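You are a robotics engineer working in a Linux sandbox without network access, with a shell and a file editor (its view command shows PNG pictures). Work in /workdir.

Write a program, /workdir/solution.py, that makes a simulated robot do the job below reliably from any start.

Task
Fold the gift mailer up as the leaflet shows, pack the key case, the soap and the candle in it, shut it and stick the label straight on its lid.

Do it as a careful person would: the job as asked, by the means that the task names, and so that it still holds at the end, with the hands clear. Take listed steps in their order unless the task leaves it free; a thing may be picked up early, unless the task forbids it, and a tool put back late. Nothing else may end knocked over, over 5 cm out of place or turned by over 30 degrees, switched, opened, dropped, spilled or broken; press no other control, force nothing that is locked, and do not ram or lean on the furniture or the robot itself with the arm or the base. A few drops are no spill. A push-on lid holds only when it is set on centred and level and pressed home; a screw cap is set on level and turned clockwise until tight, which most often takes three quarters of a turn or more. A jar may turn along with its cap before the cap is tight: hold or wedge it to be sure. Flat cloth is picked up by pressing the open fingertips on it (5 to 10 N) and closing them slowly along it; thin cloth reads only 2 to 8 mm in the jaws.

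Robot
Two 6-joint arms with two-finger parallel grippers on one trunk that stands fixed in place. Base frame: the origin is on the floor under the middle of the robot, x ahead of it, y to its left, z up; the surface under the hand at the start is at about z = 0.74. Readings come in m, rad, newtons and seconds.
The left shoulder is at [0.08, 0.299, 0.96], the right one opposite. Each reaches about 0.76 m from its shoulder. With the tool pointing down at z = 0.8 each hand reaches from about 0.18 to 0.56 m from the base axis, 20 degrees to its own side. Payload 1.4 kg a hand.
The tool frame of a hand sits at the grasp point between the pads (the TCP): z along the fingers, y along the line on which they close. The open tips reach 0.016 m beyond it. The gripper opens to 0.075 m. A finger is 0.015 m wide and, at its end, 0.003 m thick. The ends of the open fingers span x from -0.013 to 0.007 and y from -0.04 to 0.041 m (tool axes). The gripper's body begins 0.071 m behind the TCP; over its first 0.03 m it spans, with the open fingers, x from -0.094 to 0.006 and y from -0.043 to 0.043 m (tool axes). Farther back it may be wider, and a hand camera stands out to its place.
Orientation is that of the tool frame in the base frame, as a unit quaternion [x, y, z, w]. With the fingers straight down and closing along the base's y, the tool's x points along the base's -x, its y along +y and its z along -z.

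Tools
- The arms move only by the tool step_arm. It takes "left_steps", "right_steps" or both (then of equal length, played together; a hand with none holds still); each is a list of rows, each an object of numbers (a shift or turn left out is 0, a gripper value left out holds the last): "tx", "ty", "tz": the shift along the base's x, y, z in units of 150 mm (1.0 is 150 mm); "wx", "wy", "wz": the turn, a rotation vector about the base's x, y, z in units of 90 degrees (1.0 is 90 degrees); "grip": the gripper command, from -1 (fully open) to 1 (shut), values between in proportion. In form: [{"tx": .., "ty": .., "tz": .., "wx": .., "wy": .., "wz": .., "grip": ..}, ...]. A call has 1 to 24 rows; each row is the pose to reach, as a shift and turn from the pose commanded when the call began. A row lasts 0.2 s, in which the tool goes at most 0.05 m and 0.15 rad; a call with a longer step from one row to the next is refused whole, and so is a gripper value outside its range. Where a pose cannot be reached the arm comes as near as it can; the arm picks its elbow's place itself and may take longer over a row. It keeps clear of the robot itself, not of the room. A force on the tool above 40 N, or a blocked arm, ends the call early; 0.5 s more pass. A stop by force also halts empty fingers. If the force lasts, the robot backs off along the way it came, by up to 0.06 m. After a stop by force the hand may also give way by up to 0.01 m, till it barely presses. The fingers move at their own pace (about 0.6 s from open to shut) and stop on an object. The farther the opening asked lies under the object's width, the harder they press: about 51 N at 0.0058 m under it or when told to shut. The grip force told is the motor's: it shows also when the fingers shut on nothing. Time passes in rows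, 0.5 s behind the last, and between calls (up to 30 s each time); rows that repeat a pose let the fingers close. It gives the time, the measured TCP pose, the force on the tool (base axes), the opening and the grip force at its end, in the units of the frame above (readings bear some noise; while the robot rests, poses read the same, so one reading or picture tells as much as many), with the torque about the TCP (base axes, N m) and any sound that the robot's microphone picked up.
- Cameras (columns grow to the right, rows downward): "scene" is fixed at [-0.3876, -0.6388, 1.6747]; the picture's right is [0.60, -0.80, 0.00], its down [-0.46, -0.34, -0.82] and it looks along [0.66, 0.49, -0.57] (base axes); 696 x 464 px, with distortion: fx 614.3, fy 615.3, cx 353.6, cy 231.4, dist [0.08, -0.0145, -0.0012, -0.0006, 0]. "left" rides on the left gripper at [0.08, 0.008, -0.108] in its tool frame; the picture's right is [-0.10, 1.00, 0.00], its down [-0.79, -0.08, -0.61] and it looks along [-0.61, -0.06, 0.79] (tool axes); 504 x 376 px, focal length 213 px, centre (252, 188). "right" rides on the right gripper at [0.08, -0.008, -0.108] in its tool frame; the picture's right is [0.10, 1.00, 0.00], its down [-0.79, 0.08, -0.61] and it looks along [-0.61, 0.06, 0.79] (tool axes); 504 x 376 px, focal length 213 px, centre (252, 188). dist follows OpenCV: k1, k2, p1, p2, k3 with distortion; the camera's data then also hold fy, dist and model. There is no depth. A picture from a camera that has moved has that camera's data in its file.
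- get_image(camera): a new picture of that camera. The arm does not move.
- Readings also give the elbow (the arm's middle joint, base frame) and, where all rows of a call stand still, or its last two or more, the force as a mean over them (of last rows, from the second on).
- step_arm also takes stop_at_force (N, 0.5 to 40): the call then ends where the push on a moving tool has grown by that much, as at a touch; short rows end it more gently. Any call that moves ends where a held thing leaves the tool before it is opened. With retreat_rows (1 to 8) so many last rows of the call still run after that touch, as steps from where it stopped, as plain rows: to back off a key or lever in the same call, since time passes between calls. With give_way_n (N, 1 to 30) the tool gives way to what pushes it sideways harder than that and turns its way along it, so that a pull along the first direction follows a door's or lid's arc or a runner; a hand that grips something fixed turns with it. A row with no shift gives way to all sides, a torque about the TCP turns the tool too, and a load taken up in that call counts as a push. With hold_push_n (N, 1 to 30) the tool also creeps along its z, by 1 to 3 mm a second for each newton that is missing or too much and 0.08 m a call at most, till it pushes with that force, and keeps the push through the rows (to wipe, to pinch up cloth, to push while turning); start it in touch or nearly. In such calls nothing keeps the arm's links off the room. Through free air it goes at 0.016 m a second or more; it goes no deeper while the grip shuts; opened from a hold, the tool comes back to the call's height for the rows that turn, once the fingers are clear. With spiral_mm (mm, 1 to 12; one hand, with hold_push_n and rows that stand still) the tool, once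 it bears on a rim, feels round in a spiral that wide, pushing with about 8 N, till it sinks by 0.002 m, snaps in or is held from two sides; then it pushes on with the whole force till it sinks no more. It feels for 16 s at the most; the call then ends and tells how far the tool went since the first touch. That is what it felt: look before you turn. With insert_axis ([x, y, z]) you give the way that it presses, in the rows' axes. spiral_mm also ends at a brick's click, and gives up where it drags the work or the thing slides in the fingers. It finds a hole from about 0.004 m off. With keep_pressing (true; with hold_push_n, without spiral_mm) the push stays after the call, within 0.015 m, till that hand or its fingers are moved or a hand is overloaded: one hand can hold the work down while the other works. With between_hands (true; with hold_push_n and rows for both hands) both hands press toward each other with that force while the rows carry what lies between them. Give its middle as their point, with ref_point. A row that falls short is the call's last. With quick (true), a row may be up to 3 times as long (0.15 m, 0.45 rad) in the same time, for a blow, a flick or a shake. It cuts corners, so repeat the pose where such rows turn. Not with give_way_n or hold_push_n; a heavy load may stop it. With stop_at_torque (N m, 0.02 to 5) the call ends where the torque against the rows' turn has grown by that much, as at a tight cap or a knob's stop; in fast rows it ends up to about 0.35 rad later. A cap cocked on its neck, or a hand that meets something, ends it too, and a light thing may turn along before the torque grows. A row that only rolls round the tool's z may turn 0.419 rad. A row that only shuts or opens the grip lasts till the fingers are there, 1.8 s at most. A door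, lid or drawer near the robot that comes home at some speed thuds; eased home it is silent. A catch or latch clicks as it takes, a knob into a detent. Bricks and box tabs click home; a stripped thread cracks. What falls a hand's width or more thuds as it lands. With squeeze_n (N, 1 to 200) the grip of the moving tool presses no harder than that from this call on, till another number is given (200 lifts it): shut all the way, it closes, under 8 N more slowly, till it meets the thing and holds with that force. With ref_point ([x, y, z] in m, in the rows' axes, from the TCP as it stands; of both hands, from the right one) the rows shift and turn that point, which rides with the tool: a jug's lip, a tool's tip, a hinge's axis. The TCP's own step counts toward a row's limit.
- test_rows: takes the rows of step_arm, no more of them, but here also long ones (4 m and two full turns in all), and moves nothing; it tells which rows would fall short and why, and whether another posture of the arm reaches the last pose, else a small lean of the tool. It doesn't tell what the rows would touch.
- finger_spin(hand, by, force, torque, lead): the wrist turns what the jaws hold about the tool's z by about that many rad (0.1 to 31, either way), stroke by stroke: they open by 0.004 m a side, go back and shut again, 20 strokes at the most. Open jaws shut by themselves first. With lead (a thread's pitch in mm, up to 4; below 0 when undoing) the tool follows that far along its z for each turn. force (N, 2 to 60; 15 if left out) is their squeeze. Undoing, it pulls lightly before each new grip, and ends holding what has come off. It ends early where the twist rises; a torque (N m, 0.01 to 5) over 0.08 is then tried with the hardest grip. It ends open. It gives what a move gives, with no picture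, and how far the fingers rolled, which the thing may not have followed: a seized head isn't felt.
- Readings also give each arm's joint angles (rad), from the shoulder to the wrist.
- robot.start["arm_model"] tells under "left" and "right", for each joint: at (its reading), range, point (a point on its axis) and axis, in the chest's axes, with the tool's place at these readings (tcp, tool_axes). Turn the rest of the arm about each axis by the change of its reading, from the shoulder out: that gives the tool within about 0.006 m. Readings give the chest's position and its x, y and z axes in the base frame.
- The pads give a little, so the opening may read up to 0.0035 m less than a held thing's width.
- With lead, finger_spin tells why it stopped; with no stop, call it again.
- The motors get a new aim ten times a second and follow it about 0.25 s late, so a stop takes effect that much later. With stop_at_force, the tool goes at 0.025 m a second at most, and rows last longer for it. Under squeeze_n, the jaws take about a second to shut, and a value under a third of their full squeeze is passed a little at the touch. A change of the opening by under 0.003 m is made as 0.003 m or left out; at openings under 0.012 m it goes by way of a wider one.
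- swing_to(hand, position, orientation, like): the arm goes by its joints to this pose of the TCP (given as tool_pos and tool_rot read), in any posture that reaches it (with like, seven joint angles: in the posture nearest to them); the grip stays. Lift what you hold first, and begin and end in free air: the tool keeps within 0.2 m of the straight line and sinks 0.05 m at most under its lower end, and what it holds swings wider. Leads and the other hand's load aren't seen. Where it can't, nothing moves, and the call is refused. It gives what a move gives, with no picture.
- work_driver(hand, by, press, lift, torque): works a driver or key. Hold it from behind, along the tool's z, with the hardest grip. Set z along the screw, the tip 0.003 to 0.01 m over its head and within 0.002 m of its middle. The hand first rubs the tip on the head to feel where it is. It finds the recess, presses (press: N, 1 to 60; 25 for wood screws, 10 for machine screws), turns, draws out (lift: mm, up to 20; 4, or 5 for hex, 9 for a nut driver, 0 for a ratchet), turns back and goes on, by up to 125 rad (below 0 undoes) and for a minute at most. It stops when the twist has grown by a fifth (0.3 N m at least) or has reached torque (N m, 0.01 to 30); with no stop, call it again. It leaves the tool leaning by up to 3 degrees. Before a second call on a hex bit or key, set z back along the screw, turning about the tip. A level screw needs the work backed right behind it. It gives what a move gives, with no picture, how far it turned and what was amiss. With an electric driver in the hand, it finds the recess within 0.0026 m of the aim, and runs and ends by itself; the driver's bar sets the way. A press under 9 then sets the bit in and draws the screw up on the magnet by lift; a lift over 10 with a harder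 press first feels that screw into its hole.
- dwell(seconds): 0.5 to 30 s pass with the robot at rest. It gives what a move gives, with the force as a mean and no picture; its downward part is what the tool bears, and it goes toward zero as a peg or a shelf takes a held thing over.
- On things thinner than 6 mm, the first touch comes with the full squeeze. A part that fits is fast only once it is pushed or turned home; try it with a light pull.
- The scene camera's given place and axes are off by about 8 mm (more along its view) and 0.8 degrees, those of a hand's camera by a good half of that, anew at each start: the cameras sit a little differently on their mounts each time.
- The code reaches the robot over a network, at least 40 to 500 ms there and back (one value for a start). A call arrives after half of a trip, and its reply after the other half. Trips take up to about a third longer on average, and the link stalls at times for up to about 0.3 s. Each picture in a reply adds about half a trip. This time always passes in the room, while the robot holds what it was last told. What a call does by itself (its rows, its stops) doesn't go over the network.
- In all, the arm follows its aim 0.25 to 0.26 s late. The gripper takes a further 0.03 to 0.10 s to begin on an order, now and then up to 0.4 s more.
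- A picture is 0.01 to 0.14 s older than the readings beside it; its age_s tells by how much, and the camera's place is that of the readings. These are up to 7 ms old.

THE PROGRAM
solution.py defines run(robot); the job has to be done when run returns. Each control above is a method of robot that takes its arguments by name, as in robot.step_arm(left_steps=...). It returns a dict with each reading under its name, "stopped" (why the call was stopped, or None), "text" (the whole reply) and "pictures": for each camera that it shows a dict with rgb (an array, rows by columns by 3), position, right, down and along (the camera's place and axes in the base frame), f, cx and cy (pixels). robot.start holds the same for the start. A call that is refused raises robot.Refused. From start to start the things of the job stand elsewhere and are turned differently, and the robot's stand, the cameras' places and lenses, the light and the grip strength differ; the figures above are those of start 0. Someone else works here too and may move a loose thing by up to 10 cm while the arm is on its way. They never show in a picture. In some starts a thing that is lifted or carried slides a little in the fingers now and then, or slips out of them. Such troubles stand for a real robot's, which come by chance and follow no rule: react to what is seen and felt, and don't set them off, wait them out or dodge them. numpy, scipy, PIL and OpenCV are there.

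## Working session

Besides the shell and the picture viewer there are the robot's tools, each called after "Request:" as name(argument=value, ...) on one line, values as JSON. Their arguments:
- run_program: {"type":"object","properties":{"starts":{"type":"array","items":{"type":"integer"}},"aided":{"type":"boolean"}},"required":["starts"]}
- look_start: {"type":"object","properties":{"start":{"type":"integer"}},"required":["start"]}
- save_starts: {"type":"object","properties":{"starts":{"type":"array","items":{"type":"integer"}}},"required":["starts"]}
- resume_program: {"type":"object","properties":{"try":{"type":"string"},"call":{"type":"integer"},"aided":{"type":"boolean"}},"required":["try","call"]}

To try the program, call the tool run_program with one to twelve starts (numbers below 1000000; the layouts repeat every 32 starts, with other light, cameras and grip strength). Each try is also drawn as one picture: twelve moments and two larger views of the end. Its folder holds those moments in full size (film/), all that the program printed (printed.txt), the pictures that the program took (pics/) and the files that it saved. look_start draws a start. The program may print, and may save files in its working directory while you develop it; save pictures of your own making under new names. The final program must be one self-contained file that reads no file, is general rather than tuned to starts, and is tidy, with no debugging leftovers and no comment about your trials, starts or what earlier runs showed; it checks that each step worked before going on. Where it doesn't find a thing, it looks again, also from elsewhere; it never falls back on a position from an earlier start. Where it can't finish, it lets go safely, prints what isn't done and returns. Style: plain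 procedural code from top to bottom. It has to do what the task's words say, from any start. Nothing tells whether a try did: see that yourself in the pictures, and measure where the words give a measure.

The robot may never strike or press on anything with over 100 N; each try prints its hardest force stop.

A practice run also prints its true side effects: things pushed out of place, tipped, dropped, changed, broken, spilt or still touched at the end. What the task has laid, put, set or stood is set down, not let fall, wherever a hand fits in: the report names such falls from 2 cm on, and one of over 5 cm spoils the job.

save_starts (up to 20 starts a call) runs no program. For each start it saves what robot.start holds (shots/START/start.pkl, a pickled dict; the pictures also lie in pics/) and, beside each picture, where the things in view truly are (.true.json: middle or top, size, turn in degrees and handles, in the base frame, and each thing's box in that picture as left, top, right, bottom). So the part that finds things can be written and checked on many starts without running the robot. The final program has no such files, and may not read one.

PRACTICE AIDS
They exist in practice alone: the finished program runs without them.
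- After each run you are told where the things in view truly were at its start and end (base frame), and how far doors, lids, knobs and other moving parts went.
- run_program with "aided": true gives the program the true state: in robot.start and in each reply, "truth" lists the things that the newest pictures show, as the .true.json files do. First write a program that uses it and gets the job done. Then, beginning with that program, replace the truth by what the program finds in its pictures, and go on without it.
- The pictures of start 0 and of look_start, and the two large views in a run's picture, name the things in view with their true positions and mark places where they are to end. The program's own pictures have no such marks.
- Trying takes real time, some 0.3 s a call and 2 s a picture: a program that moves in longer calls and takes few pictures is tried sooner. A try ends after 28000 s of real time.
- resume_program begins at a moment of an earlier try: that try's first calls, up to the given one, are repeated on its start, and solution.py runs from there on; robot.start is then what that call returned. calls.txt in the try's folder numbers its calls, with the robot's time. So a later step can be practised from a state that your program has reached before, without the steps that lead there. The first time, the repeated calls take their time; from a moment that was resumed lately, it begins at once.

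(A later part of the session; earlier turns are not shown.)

```bash
cd /workdir && cat src/g.py src/h.py src/i.py
```

```text
# ---------------------------------------------------------------- the gifts

GIFT_HEIGHT = 17
GIFT_SIDE = 0.39
# Each gift's half length and half width (mm), the colour of its sides, and the patches on its top.
# A colour is the logarithm of red over green, of green over blue and half that of green, less those of the table.
GIFTS = {"key case": (42.5, 24, (0.75, -0.3, -0.6), [(42.5, 24, (0.65, -0.22, -0.42))]),
         "soap": (37.5, 23, (-0.08, 0, -0.1), [(37.5, 23, (-0.09, -0.1, 0.17)), (18, 23, (-0.33, 0.22, -0.07))]),
         "candle": (27, 27, (0.18, 0.6, -0.3), [(27, 27, (0.1, 0.35, -0.1)), (24, 24, (-0.07, -0.09, 0.2))])}


def colour_map(pic, xs, ys, z):
    """A map of the colours at height z against the table round them, in which the mailer and the robot are left out."""
    r, g, b = np.log(cv2.GaussianBlur(pic["rgb"].astype(np.float32), (0, 0), 0.6) + 4).transpose(2, 0, 1)
    colours = np.dstack([r - g, g - b, g / 2])
    wood = np.median(colours[(r - b > 0.25) & (r - g > 0.05) & (r - g < 0.4)], 0)
    f = np.dstack([top_view(pic, c, xs, ys, z) for c in (colours - wood).transpose(2, 0, 1)]).astype(np.float32)
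    plain = ((abs(f[..., 0]) < 0.07) & (abs(f[..., 1] - 0.08) < 0.15)).astype(np.float32)
    keep = (f[..., 0] + f[..., 1] > -0.35) & (top_view(pic, pic["teal"], xs, ys, z) < 0.22)
    f -= cv2.blur(np.nan_to_num(f) * plain[..., None], (35, 35)) / (cv2.blur(plain, (35, 35))[..., None] + 0.02)
    return np.where(keep[..., None], np.clip(f, -0.6, (0.8, 0.8, 0.25)), 0).astype(np.float32)


def gift_template(name, yaw, side):
    """The looks and the shape of a gift in a map of 2 mm cells, where its foot shows shifted by side (mm)."""
    length, width, side_colour, patches = GIFTS[name]
    xy = np.dstack(np.mgrid[-70:71:2, -70:71:2])

    def cover(a, b, shift=0):
        u, v = np.abs((xy - shift) @ rot(EZ, yaw)[:2, :2]).transpose(2, 0, 1)
        return np.clip(0.5 + (a - np.hypot(u, v) if length == width else np.minimum(a - u, b - v)) / 2.5, 0, 1)
    shape = np.max([cover(length, width, t * side) for t in (0, 0.33, 0.67, 1)], 0)
    image = shape[..., None] * side_colour
    for a, b, colour in patches:
        image += cover(a, b)[..., None] * (colour - image)
    return image.astype(np.float32), shape.astype(np.float32)


def match_gift(pic, name, centre, span, floor, yaws):
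    """The score, place and yaw of the best match for a gift within span of centre."""
    z, eye, scores = TABLE + (floor + GIFT_HEIGHT) / 1000, camera(pic)[:3, 3], []
    steps = 0.002 * np.arange(-35 - int(span / 0.002), 36 + int(span / 0.002))
    f = colour_map(pic, centre[0] + steps, centre[1] + steps, z)
    for yaw in yaws[:1] if name == "candle" else yaws:
        image, shape = gift_template(name, yaw, (eye[:2] - centre) * GIFT_HEIGHT / (eye[2] - z))
        counts = shape if floor else cv2.dilate(shape, np.ones((7, 7)))
        gain = 2 * cv2.matchTemplate(f, image, cv2.TM_CCORR) - cv2.matchTemplate((f * f).sum(2), counts, cv2.TM_CCORR)
        scores.append(gain / (image * image).sum())
    k, i, j = np.unravel_index(np.argmax(scores), np.shape(scores))
    return np.max(scores), *(centre + steps[[i + 35, j + 35]]), yaws[k]


def see_gift(pic, name, centre, span, floor=0):
    """The pose of a gift that lies within span of centre, floor mm above the table, or None."""
    n = int(np.ceil(span / 0.1))
    tiles = centre + span * (np.mgrid[1 - n:n:2, 1 - n:n:2].reshape(2, -1).T / n)
    _, x, y, yaw = max(match_gift(pic, name, tile, span / n, floor, np.arange(0, 180, 12)) for tile in tiles)
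    score, x, y, yaw = match_gift(pic, name, np.array([x, y]), 0.012, floor, yaw + np.arange(-10, 11, 2))
    pic["score"] = score  #D
    return raised(on_table(x, y, yaw), floor) if score > 0.36 else None


def find_gifts(*names):
    """Look for gifts on the left half of the table, from more and more places."""
    missing = set(names)
    for view in (None, (0.42, 0.33, 5), (0.53, 0.33, 25), (0.31, 0.33, 0), (0.39, 0.5, 10), (0.5, 0.47, 25), (0.35, 0.12, 0), (0.5, 0.12, 20)):
        if not missing:
            return
        if view:
            travel(LEFT, pointing((*view[:2], 0.97), 0, view[2], 0), jaws=75)
        pic = picture(LEFT)
        for name in sorted(missing):
            G = see_gift(pic, name, np.array([0.46, 0.33]), 0.3)
            if G is not None and (abs((inv(box()) @ G)[:2, 3]) > (0.09, 0.055)).any():
                state["gifts"][name] = G
                missing.remove(name)
    if missing:
        raise Trouble(f"the {min(missing)} is not to be seen")


def gift_grip(name):
    """The best grip across a gift that the left arm can reach, in the room and in the gift's frame, and its lean."""
    G, options = state["gifts"][name], []
    others = [T[:3, 3] for other, T in state["gifts"].items() if other != name and T is not None]
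    for turn in range(0, 360, 15 if name == "candle" else 180):
        for lean, skew, shift in ((15, 0, 0), (25, 0, 0), (35, 0, 0), (42, 0, 0), (0, 0, 0), (-15, 0, 0), (0, 20, 0), (0, -20, 0),
                                  *[(far, skew, 5 + abs(skew) / 2.5) for far in (42, 48) for skew in (0, 12, -12, 25, -25)]):
            at = (0 if name == "candle" else shift, 0, 6)
            T = G @ about((0, 0, 0), EZ, turn) @ hand(RIGHT, at, skew, lean)
            if min(slack(LEFT, T), slack(LEFT, raised(T, 70))) > 0.12:
                fingers = apply(T, [(0, -0.04, 0.016), (0, 0.04, 0.016)])
                room = min([0.07] + [np.linalg.norm(p - finger) for p in others for finger in fingers])
                cost = max(lean, 45 - lean * 2) + abs(skew) + 5 * abs(inverse(LEFT, T)[5]) - 1000 * room
                options.append((cost, T, hand(RIGHT, at, 0, lean), lean))
    if not options:
        raise Trouble(f"the {name} is out of reach")
    return min(options, key=lambda option: option[0])[1:]


def holds_gift(name):
    return -6 < opening(LEFT) - 2 * GIFTS[name][1] < 6


def pick_gift(name, height):
    """Lift a gift so many mm off the table.  Gives the hand's pose in the gift's frame."""
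    for _ in range(6):
        if state["gifts"].get(name) is None:
            find_gifts(name)
        above = raised(gift_grip(name)[0], 70)
        travel(LEFT, raised(above, 30) if slack(LEFT, raised(above, 30)) > 0.1 else above, above, jaws=75)
        state["gifts"][name] = see_gift(picture(LEFT), name, state["gifts"][name][:2, 3], 0.1)
        if state["gifts"][name] is None:
            continue
        T, grip, _ = gift_grip(name)
        far, wide = distance(raised(T, 70), above)
        if far > 0.025 or wide > 0.6:
            continue
        go(LEFT, raised(T, 40), raised(T, 4), step=20)
        settle(LEFT, T)
        set_jaws(LEFT, 0, squeeze_n=30)
        print(name[:3], "%.0f" % opening(LEFT), end=" ")  #D
        if holds_gift(name):
            go(LEFT, raised(T, 20), raised(T, height), step=15)
            if holds_gift(name):
                return grip
        set_jaws(LEFT, 75)
        go(LEFT, raised(T, 70))
    raise Trouble(f"the {name} could not be picked up")


def set_gift_down(name, T):
    """Lower the gift until it bears on something, and let go.  False if it was lost on the way."""
    held = holds_gift(name)
    if held:
        go(LEFT, raised(T, 5), step=12)
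        settle(LEFT, raised(T, 4))
        feel_down(LEFT, 12)
        held = holds_gift(name)
        set_jaws(LEFT, opening(LEFT) + 5, squeeze_n=200)
        go(LEFT, raised(T, 22), raised(T, 26), (raised(T, 50), 30), raised(T, 100), step=12)
    return held


def park_gift(name):
    """Set a gift down in a free place farther to the left, where it lies along the arm."""
    grip, start = pick_gift(name, 32), spot(state["gifts"][name])
    others = [spot(G) for other, G in state["gifts"].items() if other != name and G is not None]
    places = [on_table(x, y, np.angle(0.06 - x + 1j * (0.3 - y), True)) for x in (0.35, 0.4, 0.45, 0.5) for y in (0.455, 0.51, 0.565)]
    G = max((G for G in places if min(slack(LEFT, G @ grip), slack(LEFT, raised(G @ grip, 100))) > 0.1),
            key=lambda G: min([0.115] + [abs(spot(G) - other) for other in others]) - 0.02 * abs(spot(G) - start))
    go(LEFT, raised(G @ grip, 32), step=20)
    state["gifts"][name] = G if set_gift_down(name, G @ grip) else None


def park_gifts(*names):
    """Move these gifts if they lie in the mailer's way, or so that the grip on them would not fit into it."""
    for _ in range(12):
        find_gifts(*[name for name in names if state["gifts"].get(name) is None])
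        awkward = [name for name in names if state["gifts"][name][1, 3] < GIFT_SIDE + 0.04 or not 15 <= gift_grip(name)[2] <= 42]
        if not awkward:
            return
        park_gift(max(awkward, key=lambda name: state["gifts"][name][1, 3]))
    raise Trouble("the gifts could not be moved out of the way")


def pack(name, floor):
    """Lay a gift in the middle of the mailer, on what lies there already up to the height floor (mm)."""
    for _ in range(4):
        park_gifts(name)
        grip = pick_gift(name, 70)

        def at(x, y, z):
            return box() @ offset(x, y, z) @ about((0, 0, 0), EZ, 180) @ pose([-tip(grip)[0], 0, 0]) @ grip
        find_box("scene", RIGHT)
        travel(LEFT, at(-190, 170, 190), at(-150, 0, 190))
        go(LEFT, at(-70, -10, 140), at(0, -5, 110))
        settle(LEFT, at(0, 0, 90))
        laid = set_gift_down(name, at(0, 0, floor))
        go(LEFT, (at(-20, -10, 130), 60))
        fell_in = not laid and see_gift(picture(LEFT), name, box()[:2, 3], 0.05, floor) is not None
        print("packed", laid, end=" "); gt(name)  #D
        go(LEFT, at(-70, -10, 150), at(-150, 0, 190), at(-190, 170, 190))
        state["gifts"][name] = None
        if laid or fell_in:
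            return
    raise Trouble(f"the {name} is not in the mailer")


def pack_gifts():
    """The mailer is turned along the left arm for this, so that its open lid is clear of the wrist."""
    slide(LEFT, on_table(0.42, 0, -42))
    let_go(LEFT)
    travel(LEFT, parked(LEFT))
    for level, name in enumerate(GIFTS):
        pack(name, 3 + level * GIFT_HEIGHT)
    mark("packed")  #D


# ---------------------------------------------------------------- the label

FEEDER_HEIGHT = 75
LABEL_PLACE = offset(19.5, 0, 71.5)
PINCHED = 24
# How white the label's parts are, as half width, near end, far end (mm) and share: paper, address, bar code, heading.
LABEL_PRINT = ((30, -45, 27.5, 1), (25, -2, 20, 0.8), (22, -38, -20, 0.6), (26, 32, 41, 0.4))


def see_label(pic, L, span, turn, least=0.65, hidden=0):
    """The pose of the label in the plane of L, within span (mm) and turn (degrees) of it, or None.  Its near end may be hidden."""
    paper, C = cv2.GaussianBlur(pic["rgb"][..., ::2].min(2).astype(np.float32), (0, 0), 0.7), camera(pic)
    for cell, span, turns in ((2.5, span, np.arange(-turn, turn + 1, 5)), (0.7, 4, np.arange(-4, 4.1, 0.8))):
        n, m, cut = int(55 / cell), int(span / cell), int(hidden / cell)
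        x, y = cell * np.mgrid[-n:n + 1, -n:n + 1]
        looks, scores = np.zeros(x.shape, np.float32), []
        for half, near, far, white in LABEL_PRINT:
            looks += np.clip(0.5 + np.min([half - abs(x), y - near, far - y], 0) / (cell + 1), 0, 1) * (white - looks)
        x, y = cell / 1000 * np.mgrid[-n - m:n + m + 1, -n - m:n + m + 1]
        for deg in turns:
            seen = sample(paper, project(pic, C, apply(L @ about((0, 0, 0), EZ, deg), np.dstack([x, y, 0 * x]))), np.median(paper))
            seen += 0.5 * np.sin(1e3 * x)
            scores.append(cv2.matchTemplate(seen[:, cut:], looks[:, cut:], cv2.TM_CCOEFF_NORMED))
        k, i, j = np.unravel_index(np.argmax(scores), np.shape(scores))
        L = L @ about((0, 0, 0), EZ, turns[k]) @ offset(cell * (i - m), cell * (j - m), 0)
    pic["score"] = np.max(scores)  #D
    return L if np.max(scores) > least else None


def find_label():
    """Look for the label on its feeder, from more and more places."""
    for view in ((0.41, -0.33, 6, 0), None, (0.3, -0.33, -12, 0), (0.52, -0.33, 10, 0), (0.45, -0.3, 5, 75), (0.45, -0.36, 5, -75)):
        if view:
            travel(RIGHT, pointing((*view[:2], 0.98), 0, *view[2:]), jaws=75)
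        L = see_label(picture(RIGHT if view else "scene"), raised(on_table(0.42, -0.33, -90), FEEDER_HEIGHT), 240, 50, 0.8)
        if L is not None:
            state["label"] = L
            print("label", view, "%.2f %.2f" % (*L[:2, 3],))  #D
            return
    raise Trouble("the label is not to be seen")


def label_jaws(L, y, z, gap, slope, side, lean):
    """The right hand with its pads sloping down toward the label, and its lower fingertip y mm from the label's near end."""
    return L @ hand(RIGHT, (0, y - 45, z), 90 - 90 * side, lean, side * (90 - slope), (1, side * gap / 2, 16)), gap


def label_way(slope, side, lean):
    """The hand's way to a view of the label, under its free end, up into a pinch and off the feeder."""
    (sn, cs), gap = sincos(slope), min(75, 22 / sincos(slope)[1])
    way = [label_jaws(state["label"], *step, slope, side, lean) for step in (
        (25, 50, 75), (-8, 25, gap), (-6, -11 * sn - 2, gap), (11 * cs, -11 * sn - 2, gap), (15, 3, gap), (17, 5, 0), (25, 45, 0), (35, 95, 0))]
    return [(way[0][0] @ offset(-40, 0, 0), 75)] + way[1:]


def take_label():
    """Pinch the end of the label that stands out from its feeder, and peel it off.  Gives how the hand is turned to it."""
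    options = [(slope, side, lean) for slope in (55, 45, 65, 72, 77) for side in (1, -1) for lean in (0, 15, -15, -30)]
    for _ in range(5):
        stance = max(options, key=lambda o: min(0.12, *[slack(RIGHT, T) for T, _ in label_way(*o)]) - abs(o[2]) / 500)
        view = label_way(*stance)[0][0]
        travel(RIGHT, raised(view, 40), view, jaws=75)
        L = see_label(picture(RIGHT), state["label"], 30, 10)
        print(stance, L is not None and np.round(1000 * untwist(inv(state["label"]) @ L)[:2]), end=" ")  #D
        if L is None:
            find_label()
            continue
        state["label"] = L
        _, above, before, under, up, pinch, *off = label_way(*stance)
        go(RIGHT, above, before, step=12)
        settle(RIGHT, before[0])
        go(RIGHT, under, up, step=3)
        go(RIGHT, pinch, step=1.6)
        set_jaws(RIGHT, 0)
        lt("pinch", L)  #D
        go(RIGHT, *off, step=6)
        if see_label(picture("scene"), L, 8, 5, 0.8) is None:
            return stance[1:]
    raise Trouble("the label could not be taken off its feeder")


def over_label():
    return box() @ hand(LEFT, (-35, 60, 150), 0, 22)


def turn_box():
    """Push the shut mailer out and round, so that it faces the right arm."""
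    for _ in range(4):
        B, turn, far = box(), -58 - yaw_of(box()), 1000 * (0.44 - box()[0, 3])
        if abs(turn) < 12 and far < 20:
            return
        far = max(far, 25)
        x = np.clip(190 * turn / far, -65, 65)

        def push(x, y, z):
            return B @ hand(RIGHT, (x, y, z), 0, 10, 14)
        travel(RIGHT, push(x, -75, 130), jaws=0)
        go(RIGHT, push(x, -70, 30), step=20)
        go(RIGHT, push(x - 0.15 * far, 1.2 * far - 58, 30), step=8)
        go(RIGHT, push(x, 1.2 * far - 80, 30), push(x, 1.2 * far - 85, 130))
        expect_box(B @ offset(-0.25 * far, 0.9 * far, 0) @ about((0, 0, 0), EZ, x * far / 190), 20, 15)
        travel(RIGHT, away(RIGHT))
        find_box("scene", LEFT, RIGHT)
        tell("turned %.3f %.3f %.0f" % (*box()[:2, 3], yaw_of(box())))  #D
    raise Trouble("the mailer could not be turned toward the label")


def hanging(T, side, lean):
    """The plane of a label that droops from the pads of a hand at T."""
    return T @ inv(label_jaws(np.eye(4), PINCHED, 0, 0, 0, side, lean)[0]) @ about((0, PINCHED - 45, 0), -EX, 7)


def lay_label(side, lean):
    """Lay the label on the lid, far end first, and hold it down with a finger while the other hand lets go."""
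    place, error = box() @ LABEL_PLACE, np.eye(4)

    def at(chord, z=0, back=0, gap=0):
        sn, cs = sincos(chord)
        return label_jaws(place @ inv(error), 90 - (90 - PINCHED) * cs - back, (90 - PINCHED) * sn + z, gap, 30, side, lean)
    travel(LEFT, over_label(), jaws=75)
    find_box("scene", LEFT)
    place = box() @ LABEL_PLACE
    travel(RIGHT, at(37, 70, 30)[0])
    go(RIGHT, at(37, 12))
    settle(RIGHT, at(37, 12)[0])
    pic = picture(LEFT)
    fit_box(pic)
    place, L = box() @ LABEL_PLACE, hanging(where(RIGHT), side, lean)
    seen = see_label(pic, L, 15, 10, 0.55, 38)
    print("hover %.2f" % pic["score"], seen is not None and np.round(untwist(inv(L) @ seen) * np.repeat([1000, 57.3], 3))[[0, 1, 5]], end=" ")  #D
    if seen is None:
        return False
    error = inv(L) @ seen
    go(RIGHT, at(37, 6))
    settle(RIGHT, at(37, 6)[0])
    go(RIGHT, *[at(chord) for chord in (37, 30, 22, 14, 6, 3)], step=3)
    settle(RIGHT, at(3)[0])
    go(LEFT, (dab(0, 30, 30), 0))
    for y in (30, 12):
        go(LEFT, dab(0, y, 8), dab(0, y, 3), step=10)
        feel_down(LEFT, 12)
    go(RIGHT, at(3, 0, 0, 12), at(3, 0, 45, 12), step=2)
    go(RIGHT, shifted(aimed(RIGHT), 70, 0, 30))
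    travel(RIGHT, away(RIGHT))
    return True


def dab(x, y, z):
    return box() @ LABEL_PLACE @ hand(LEFT, (x, y, z), 0, 30)


def press_label():
    """Dab the label down all over, from its middle outward, as deep as the finger presses now."""
    depth = 1000 * apply(inv(box() @ LABEL_PLACE), tip(aimed(LEFT)))[2]
    places = [(x, y) for y in (0, -13, -26, -39, 13, 26, 39) for x in (0, -22, 22)]
    go(LEFT, raised(aimed(LEFT), 12), *[dab(x, y, depth + z) for x, y in places for z in (12, 0, 0, 12)], step=14)
    go(LEFT, dab(0, 30, 30), (over_label(), 75))


def stick_label():
    turn_box()
    for _ in range(3):
        if lay_label(*take_label()):
            break
    else:
        raise Trouble("the label is not in the fingers")
    press_label()
    find_box("scene", LEFT)
    L = see_label(picture(LEFT), box() @ LABEL_PLACE, 25, 15)
    if L is None:
        raise Trouble("the label is not to be seen on the lid")
    miss, askew = distance(box() @ LABEL_PLACE, L)
    print("seen %.0f %.0f" % (1000 * miss, np.degrees(askew)), end=" "); lt("end", box() @ LABEL_PLACE)  #D
    if miss > 0.01 or askew > 0.1:
        raise Trouble("the label does not sit straight in its place")


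# ---------------------------------------------------------------- the job

def make_room():
    survey()
    find_label()
    travel(RIGHT, parked(RIGHT))
    park_gifts(*GIFTS)


def clear_hands():
    """Set down what the hands still hold, let go and draw them back."""
    for s in NAME:
        try:
            holds = {k: state["jaws"][k] == 0 and opening(k) > 1 for k in NAME}
            if holds[s] and not holds[-s]:
                feel_down(s, 1000 * (tip(where(s))[2] - TABLE) - 10)
            if holds[s]:
                set_jaws(s, opening(s) + 16, squeeze_n=200)
            if tip(where(s))[2] < TABLE + 0.14:
                go(s, backed(aimed(s), 45), raised(backed(aimed(s), 45), 100))
            travel(s, parked(s))
        except Trouble as trouble:
            print(f"The {NAME[s]} hand could not be drawn back: {trouble}.")


def run(robot):
    begin(robot)
    steps = [("finding the things", make_room), ("folding the mailer", fold_box), ("packing the gifts", pack_gifts),
             ("shutting the lid", shut_box), ("sticking the label on", stick_label)]
    try:
        while steps:
            steps[0][1]()
            steps.pop(0)
        print("The mailer is folded, packed, shut and labelled.")
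    except Trouble as trouble:
        print(f"Stopped because {trouble}.  Not done: {', '.join(name for name, _ in steps)}.")
        import traceback; print([(k.name, k.lineno) for k in traceback.extract_tb(trouble.__traceback__)][1:5], calls())  #D
    clear_hands()
```

```bash
cd /workdir && cat src/dev.py src/p.py tools/b.sh tools/sub.py tools/ck.py; cat tmp/s6.py
```

```text
# ---- development only
import pickle, copy, base64, zlib, warnings, time as _time; warnings.simplefilter("ignore")
LOG = []; DEV = {"tf": {}, "D": np.eye(4), "n0": 0}
np.set_printoptions(precision=1, suppress=True, linewidth=200)
TN = {"base": "", "front": " front wall", "back": " back wall", "lid": " lid", "tuck": " tuck flap"}
TC = {"base": (0, 0), "front": (0, -86), "back": (0, 86), "lid": (0, 170.3), "tuck": (0, 251)}
for _n, _s in (("left", -1), ("right", 1)):
    for _a, _b, _c in (("back ear", "back ear", (107.6, 84.6)), ("front ear", "front ear", (107.6, -84.6)), ("inner", "inner wall", (197.85, 0)), ("wing", "lid wing", (102.2, 170)), ("outer", "outer wall", (122.9, 0)), ("top", "wall top", (160.9, 0))):
        TN[_n + " " + _a] = f" {_n} {_b}"; TC[_n + " " + _a] = (_c[0] * _s, _c[1])
import builtins as _b
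def print(*a, **k):
    with open("dbg.txt", "a") as f: _b.print(*a, **k, file=f)
    if a and (DEV.get("loud") or re.match(r"[A-Z][a-z]* [a-z]|\[\(|SHORT|FAILED|OPEN", str(a[0]))): _b.print(*a, **k)
def snap(): return copy.deepcopy(({k: v for k, v in state.items() if k not in ("robot", "now")}, belief, DEV))
class Spy:
    def __init__(self, robot): self.r = robot; self.start = robot.start; self.Refused = robot.Refused
    def __getattr__(self, name):
        def call(**k):
            r = getattr(self.r, name)(**k); LOG.append([name, dict(r), k.get("camera"), None])
            if r.get("stopped"): print("STOP", calls(), r["stopped"][:30], end=" ")
            if "out of reach" in r["text"]: print("SHORT", calls(), r["text"].split("out of reach")[1][35:110].split("\n")[0])
            if "heard" in r["text"]: print("HEARD", str(r.get("heard"))[:12], end=" ")
            if r.get("truth"): DEV["truth"] = r["truth"]; true_state()
            return r
        return call
def calls(): return DEV["n0"] + len(LOG)
_fit_box = fit_box
def fit_box(pic, start=None):
    before = snap(); share = _fit_box(pic, start)
    if LOG: LOG[-1][3] = (pic.get("fit"), share, before, pic.get("q"))
    if not share: print("NOFIT", calls(), end=" ")
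    return share
MARKS = {}
def mark(name):
    wait(0.5); MARKS[name] = (calls(), snap()); print("MARK", name, calls())
def save(): pickle.dump((LOG, MARKS, DEV["n0"]), open("log.pkl", "wb"))
def restore(robot):
    n, (st, b, d) = pickle.loads(zlib.decompress(base64.b64decode(SAVED)))
    state.update(st, robot=Spy(robot), now=robot.start); belief.update(b); DEV.update(d, n0=n)
def true_state():
    t = {k["name"]: k for k in DEV.get("truth", [])}; F = DEV["tf"]; seen = []
    for n in TN:
        k = t.get("gift mailer" + TN[n])
        if k and "now" in k: F[n] = k["now"]
        if k and (n == "base" or PANELS[n][0] in seen): seen.append(n)
    DEV["fresh"] = [n for n in TN if "gift mailer" + TN[n] in t]
    if len(seen) < 3: return None, F
    P = panel_poses(F)
    A = np.array([apply(P[n], [TC[n][0] / 1000, TC[n][1] / 1000, 0.0013]) for n in seen]); B = np.array([t["gift mailer" + TN[n]]["centre"] for n in seen])
    R = Rotation.align_vectors(B - B.mean(0), A - A.mean(0))[0].as_matrix()
    return DEV["D"] @ pose(B.mean(0) - R @ A.mean(0), R), F
def ab(n): return "".join(w[0] for w in n.split()) if " " in n else n[:2]
def tell(tag="", est=True):
    B, F = true_state(); b = bends()
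    d = "?" if B is None else "%.0f %.0f %.0f|%.0f %.0f %.0f" % (*(untwist(inv(box()) @ B) * np.repeat([1000, 57.3], 3)),)
    print(tag, "[%s]" % d, " ".join("%s=%.0f%s" % (ab(n), v, "/%.0f" % b[n] if est and abs(b[n] - v) > 3 else "") for n, v in F.items() if n in DEV["fresh"] and (abs(v) > 2.5 or abs(b[n]) > 4)))
def ang(*names):
    true_state(); print("<" + " ".join("%.0f" % DEV["tf"].get(n, 0) + "?" * (n not in DEV["fresh"]) for n in names) + ">", end=" ")
def brief(s, point=(1, 0, 16)):
    p = apply(inv(box()) @ where(s), np.array(point) * [1, s, 1] / 1000) * 1000
    print("(%.0f %.0f %.0f|%.0f %.0f %.0f)" % (*p, *(box()[:3, :3] @ force(s))), end=" ")
def align():
    DEV["D"] = np.eye(4); B = true_state()[0]
    if B is not None: DEV["D"] = on_table(box()[0, 3], box()[1, 3], yaw_of(box())) @ inv(on_table(B[0, 3], B[1, 3], yaw_of(B)))
def gt(name):
    k = {k["name"]: k for k in DEV.get("truth", [])}.get(name)
    if k is None: print("{?}", end=" "); return
    c = apply(DEV["D"], k["centre"]); B = true_state()[0]; t = c - tip(where(LEFT))
    print("{tip %.0f %.0f %.0f z%.0f tilt %s" % (*(1000 * t), 1000 * (c[2] - TABLE), k.get("tilt")), "" if B is None or np.linalg.norm(c - B[:3, 3]) > .1 else "box %.0f %.0f %.0f" % (*(1000 * apply(inv(B), c)[:2]), wrap(k["yaw"] - yaw_of(B), 180)), end="} ")
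def guarded(f):
    def run(robot):
        try: f(robot)
        except Exception as e:
            import traceback; print("FAILED", repr(e)[:150], [(k.name, k.lineno) for k in traceback.extract_tb(e.__traceback__)][1:5])
        finally: save()
    run.inner = f
    return run
def lt(tag, E):
    k = {k["name"]: k for k in DEV.get("truth", [])}.get("label")
    print(tag, k and (np.round(1000 * apply(inv(E) @ DEV["D"], k["centre"])), round(wrap(k["yaw"] + yaw_of(DEV["D"]) - yaw_of(E))), k["tilt"], k["foot_top_z"]), np.round(1000 * apply(inv(E), tip(where(RIGHT)))), np.round(force(RIGHT)))
_run = run
@guarded
def run(robot):
    _run(Spy(robot))
#!/bin/bash
# build solution.py for development: parts + dev + saved + probe
cd /workdir/src; cat a.py b.py c.py d.py $(ls e.py f.py g.py h.py i.py 2>/dev/null) dev.py saved.py ${1:-p.py} > ../solution.py; cd ..; python3 -m py_compile solution.py && echo built
def sub(f,a,b):
    f='/workdir/src/'+f;s=open(f).read(); assert s.count(a)==1,(f,a,s.count(a)); open(f,'w').write(s.replace(a,b))
import sys,pickle,base64,zlib,glob
run=sorted(glob.glob(f'/workdir/runs/{sys.argv[1]}*'))[0];L,M,_=pickle.load(open(run+'/log.pkl','rb'))
open('/workdir/src/saved.py','w').write('SAVED = %r\n'%base64.b64encode(zlib.compress(pickle.dumps(M[sys.argv[2]]))).decode());print(run.split('/')[-1],'call',M[sys.argv[2]][0])
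import sys; sys.path.insert(0,'/workdir/tools')
from body import *
from scipy.optimize import minimize
np.set_printoptions(precision=2,suppress=True,linewidth=200)
WALL_GRIP = hand(RIGHT, (50, -99.5, 1.4), 0, 42, 90)
RP=np.c_[RIM[:,:2],0*RIM[:,0]];W=hand(LEFT,(85,182,1.3),-90,-22,-90)
def mk(x,y,z,yaw,roll,pitch): return raised(on_table(x/1000,y/1000,yaw),z)@about((0,0,0),EY,roll)@about((0,0,0),-EX,pitch)
def parts(p,foot_x):
    B=mk(*p[:6]);D=offset(*p[6:9])
    at=lambda deg:between(B,D@B,np.clip((deg-66)/97,0,1))
    sh=lambda deg,b=0,lid=0:at(deg+lid)@bend('back',deg)@bend('lid',lid)@offset(0,0,b)@W
    H=on_table(min(0.37,foot_x-0.31),0.04,-75)@about((55,283,0),-EX,45)@about((55,0,0),EY,10)
    P=apply(B,RP)
    return dict(right=min(slack(RIGHT,between(H@WALL_GRIP,B@WALL_GRIP,t)) for t in(0.7,0.85,1))-0.1,far=slack(RIGHT,D@B@WALL_GRIP)-0.1,appr=min(slack(LEFT,backed(B@W,m)) for m in(90,0)),
      shut=min(slack(LEFT,sh(d,10)) for d in(22,44,66,88,110,132)),end=slack(LEFT,sh(163,28)),rel=min(slack(LEFT,sh(110,0,-48)),slack(LEFT,backed(B@bend('back',100)@bend('lid',-20)@W,75))),
      low=(P[:,2].min()-0.74-0.035)*10,leaf=(foot_x+0.3*(P[:,2]-0.74)-P[:,0]).min()*10,
      flap=(apply(B,RP[RP[:,0]>0.1])[:,2].min()-0.74-0.085)*10)
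def cost(p,f): v=np.array(list(parts(p,f).values()));return np.log(np.exp(-25*v).sum())/25
sc=np.array([3,3,3,1,1,1,3,3,3])
for f,Wt in ((0.64,2),(0.64,8)):
    p0=np.array([410,20,220,-56,18,28,30,0,30.])
    r=minimize(lambda d:cost(p0+d*sc,f)+Wt*1e-5*d@d,np.zeros(9),method='Nelder-Mead',options=dict(initial_simplex=np.vstack([np.zeros(9),5*np.eye(9)]),maxfev=1500))
    p=p0+r.x*sc;print(p.round(),{k:round(float(v),2) for k,v in parts(p,f).items()})
```

```bash
cd /workdir && cat tools/rolls.py; N=12 python3 tools/rolls.py '064_start*' 2>&1 | cut -c1-330 | head -70
```

```text
# rolls.py RUN...: the pinch of each side wall, call by call
import sys; sys.path.insert(0,'/workdir/tools')
from common import *
import builtins
for run in sys.argv[1:]:
  for d in sorted(glob.glob(f'/workdir/runs/{run}')):
    g=load('a.py','b.py','c.py','d.py','dev.py');globals().update({k:v for k,v in g.items() if not k.startswith('__')});print=builtins.print
    L,M,n0=pickle.load(open(d+'/log.pkl','rb'))
    for mk,s in (('laid',-1),('rolled',1)):
        if mk not in M: continue
        n,(st,b,dv)=M[mk];belief.update(b);DEV.update(dv);w=NAME[s];out=[];on=False;B=box()
        for i in range(n-n0,min(len(L),n-n0+140)):
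            r=L[i][1];DEV['truth']=r.get('truth',DEV.get('truth',[]));T,F=true_state();B=B if T is None else T
            if L[i][0]=='get_image': continue
            state['now']=r
            tot=sum(F.get(f'{w} {k}',0) for k in('outer','top','inner'))-270
            if not on and tot>-12 and opening(s)<16: on=True;out.append('fr%.0f ba%.0f'%(F['front'],F['back']))
            if on:
                if opening(s)>20 or F[w+' top']>77: out.append('=>%.0f'%F[w+' top']);break
                p=1000*apply(inv(B),tip(where(s)));f=B[:3,:3].T@force(s)
                out.append('%.1f/%.1f/%.1f/z%.0f/%.0fN'%(tot,F[w+' top'],opening(s),p[2],f[2]))
        print(d.split('/')[-1][4:],w[0],' '.join(out[:int(os.environ.get('N',9))]+out[-1:]))
start66 l fr86 ba86 -1.3/69.6/12.9/z29/0N -1.3/69.6/12.9/z29/-1N -0.1/67.9/8.6/z29/-0N -0.1/67.9/8.6/z28/3N 0.1/67.9/8.9/z28/12N 0.2/67.9/8.9/z27/14N 0.3/68.0/8.9/z26/17N 0.2/68.0/8.9/z26/17N 0.3/68.2/8.9/z25/23N -5.2/70.4/13.9/z24/-2N 0.1/69.0/8.9/z24/-0N =>79
start66 r fr88 ba89 -3.2/69.8/12.9/z27/-0N -3.2/69.8/12.9/z28/1N 0.1/69.5/8.6/z28/-0N 0.0/69.6/9.2/z27/4N =>78 =>78
start70 l fr85 ba85 -8.1/72.9/15.5/z29/2N -6.9/71.5/14.4/z30/-4N -6.5/71.3/14.0/z29/5N -5.9/70.4/14.0/z28/12N -5.8/70.4/14.0/z25/12N -5.4/70.1/14.0/z22/9N -5.2/70.1/14.0/z21/14N -4.9/70.4/14.0/z20/30N -6.1/70.5/14.8/z24/0N 0.2/69.1/8.6/z25/-3N 0.1/69.0/8.6/z25/-1N =>70
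start70 r 
start72 l fr84 ba84 -2.9/69.4/12.0/z27/0N -2.8/69.5/11.6/z27/-0N 0.0/69.5/9.2/z27/-0N 0.1/69.6/9.2/z27/1N 0.4/72.9/9.6/z26/6N =>77 =>77
start72 r fr89 ba89 =>80 =>80
start74 l fr83 ba84 -2.0/68.6/11.6/z27/-0N -1.7/68.6/11.2/z27/2N 0.3/68.9/9.2/z27/-1N 0.3/68.8/9.4/z27/3N 0.4/71.8/9.4/z25/9N 0.5/75.5/9.9/z23/7N 0.5/75.6/9.9/z20/6N =>78 =>78
start74 r fr89 ba89 -6.6/70.9/14.5/z28/3N -2.3/68.7/11.1/z28/-0N 0.3/69.2/8.7/z27/6N =>80 =>80
start80 l fr85 ba85 -1.3/69.5/13.3/z28/-0N -1.3/69.5/13.3/z27/1N -0.1/70.5/9.0/z27/1N -0.1/70.5/9.0/z27/2N 0.1/70.5/9.0/z26/11N 0.3/70.5/9.0/z25/12N 0.3/70.6/9.0/z25/16N 0.4/71.0/9.1/z24/16N 0.4/71.8/9.1/z24/18N 0.5/74.6/9.1/z23/20N -1.0/75.1/14.2/z25/-2N =>79
start80 r fr89 ba89 -3.4/68.9/11.8/z28/2N -3.2/68.8/11.8/z28/3N 0.1/70.2/9.1/z28/0N 0.1/70.6/9.1/z27/4N =>78 =>78
start84 l fr84 ba80 -2.5/68.8/11.8/z26/-0N -2.3/68.9/11.7/z26/1N 0.2/68.6/9.2/z27/-2N 0.2/68.5/9.2/z26/0N 0.3/68.5/9.2/z25/8N 0.3/68.5/9.3/z25/11N 0.3/68.4/9.5/z23/10N 0.4/68.9/9.5/z21/14N 0.5/70.4/9.5/z20/22N -2.2/67.7/12.2/z24/-4N 0.3/68.3/8.9/z25/-2N =>70
start84 r fr88 ba89 -4.4/70.0/13.0/z28/1N -4.4/70.0/13.0/z28/-0N 0.2/69.4/9.2/z28/-0N 0.2/70.0/9.2/z27/3N =>78 =>78
start85 l fr84 ba84 -2.8/69.7/13.0/z29/0N -2.9/69.6/13.0/z28/1N 0.0/68.6/9.0/z28/-0N 0.0/68.6/9.1/z28/3N 0.0/74.0/9.3/z26/9N 0.1/76.6/9.3/z24/9N =>77 =>77
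start85 r fr88 ba89 -3.1/69.6/12.0/z28/1N -3.1/69.6/12.0/z28/-0N 0.2/75.3/9.3/z28/-1N 0.3/75.4/9.3/z28/2N =>80 =>80
start87 l fr84 ba85 -1.2/69.6/13.3/z27/-2N -1.3/69.5/13.3/z27/-1N 0.1/69.6/8.8/z27/0N 0.0/69.5/8.8/z27/2N 0.0/69.6/8.8/z27/9N 0.0/69.7/8.8/z26/12N 0.0/69.8/8.8/z26/13N 0.1/70.2/8.8/z25/16N 0.1/70.8/8.8/z25/16N 0.1/73.1/9.2/z24/20N -1.1/73.7/13.9/z26/-1N =>77
start87 r fr88 ba89 -3.1/69.8/12.9/z29/-0N -3.2/69.8/12.9/z28/1N 0.2/69.0/9.2/z29/0N 0.2/69.1/9.2/z28/0N 0.4/74.2/9.5/z26/8N =>78 =>78
start88 l fr85 ba88 -3.0/68.6/12.2/z27/0N -2.5/68.8/11.8/z27/3N 0.3/68.9/9.2/z27/-2N 0.3/68.9/9.2/z27/4N 0.3/70.0/9.5/z25/11N 0.5/72.0/9.0/z25/11N 0.5/72.1/9.0/z24/17N 0.4/72.0/9.0/z23/21N -1.0/74.3/14.3/z24/-3N 0.5/75.3/9.2/z26/0N 0.5/75.3/9.2/z25/1N =>80
start88 r fr89 ba89 -3.2/69.5/11.5/z28/2N -3.2/69.5/11.3/z28/0N 0.1/70.3/9.0/z29/-1N 0.1/70.4/9.0/z28/1N 0.0/72.4/9.2/z27/9N 0.0/76.4/9.2/z26/10N =>81 =>81
```

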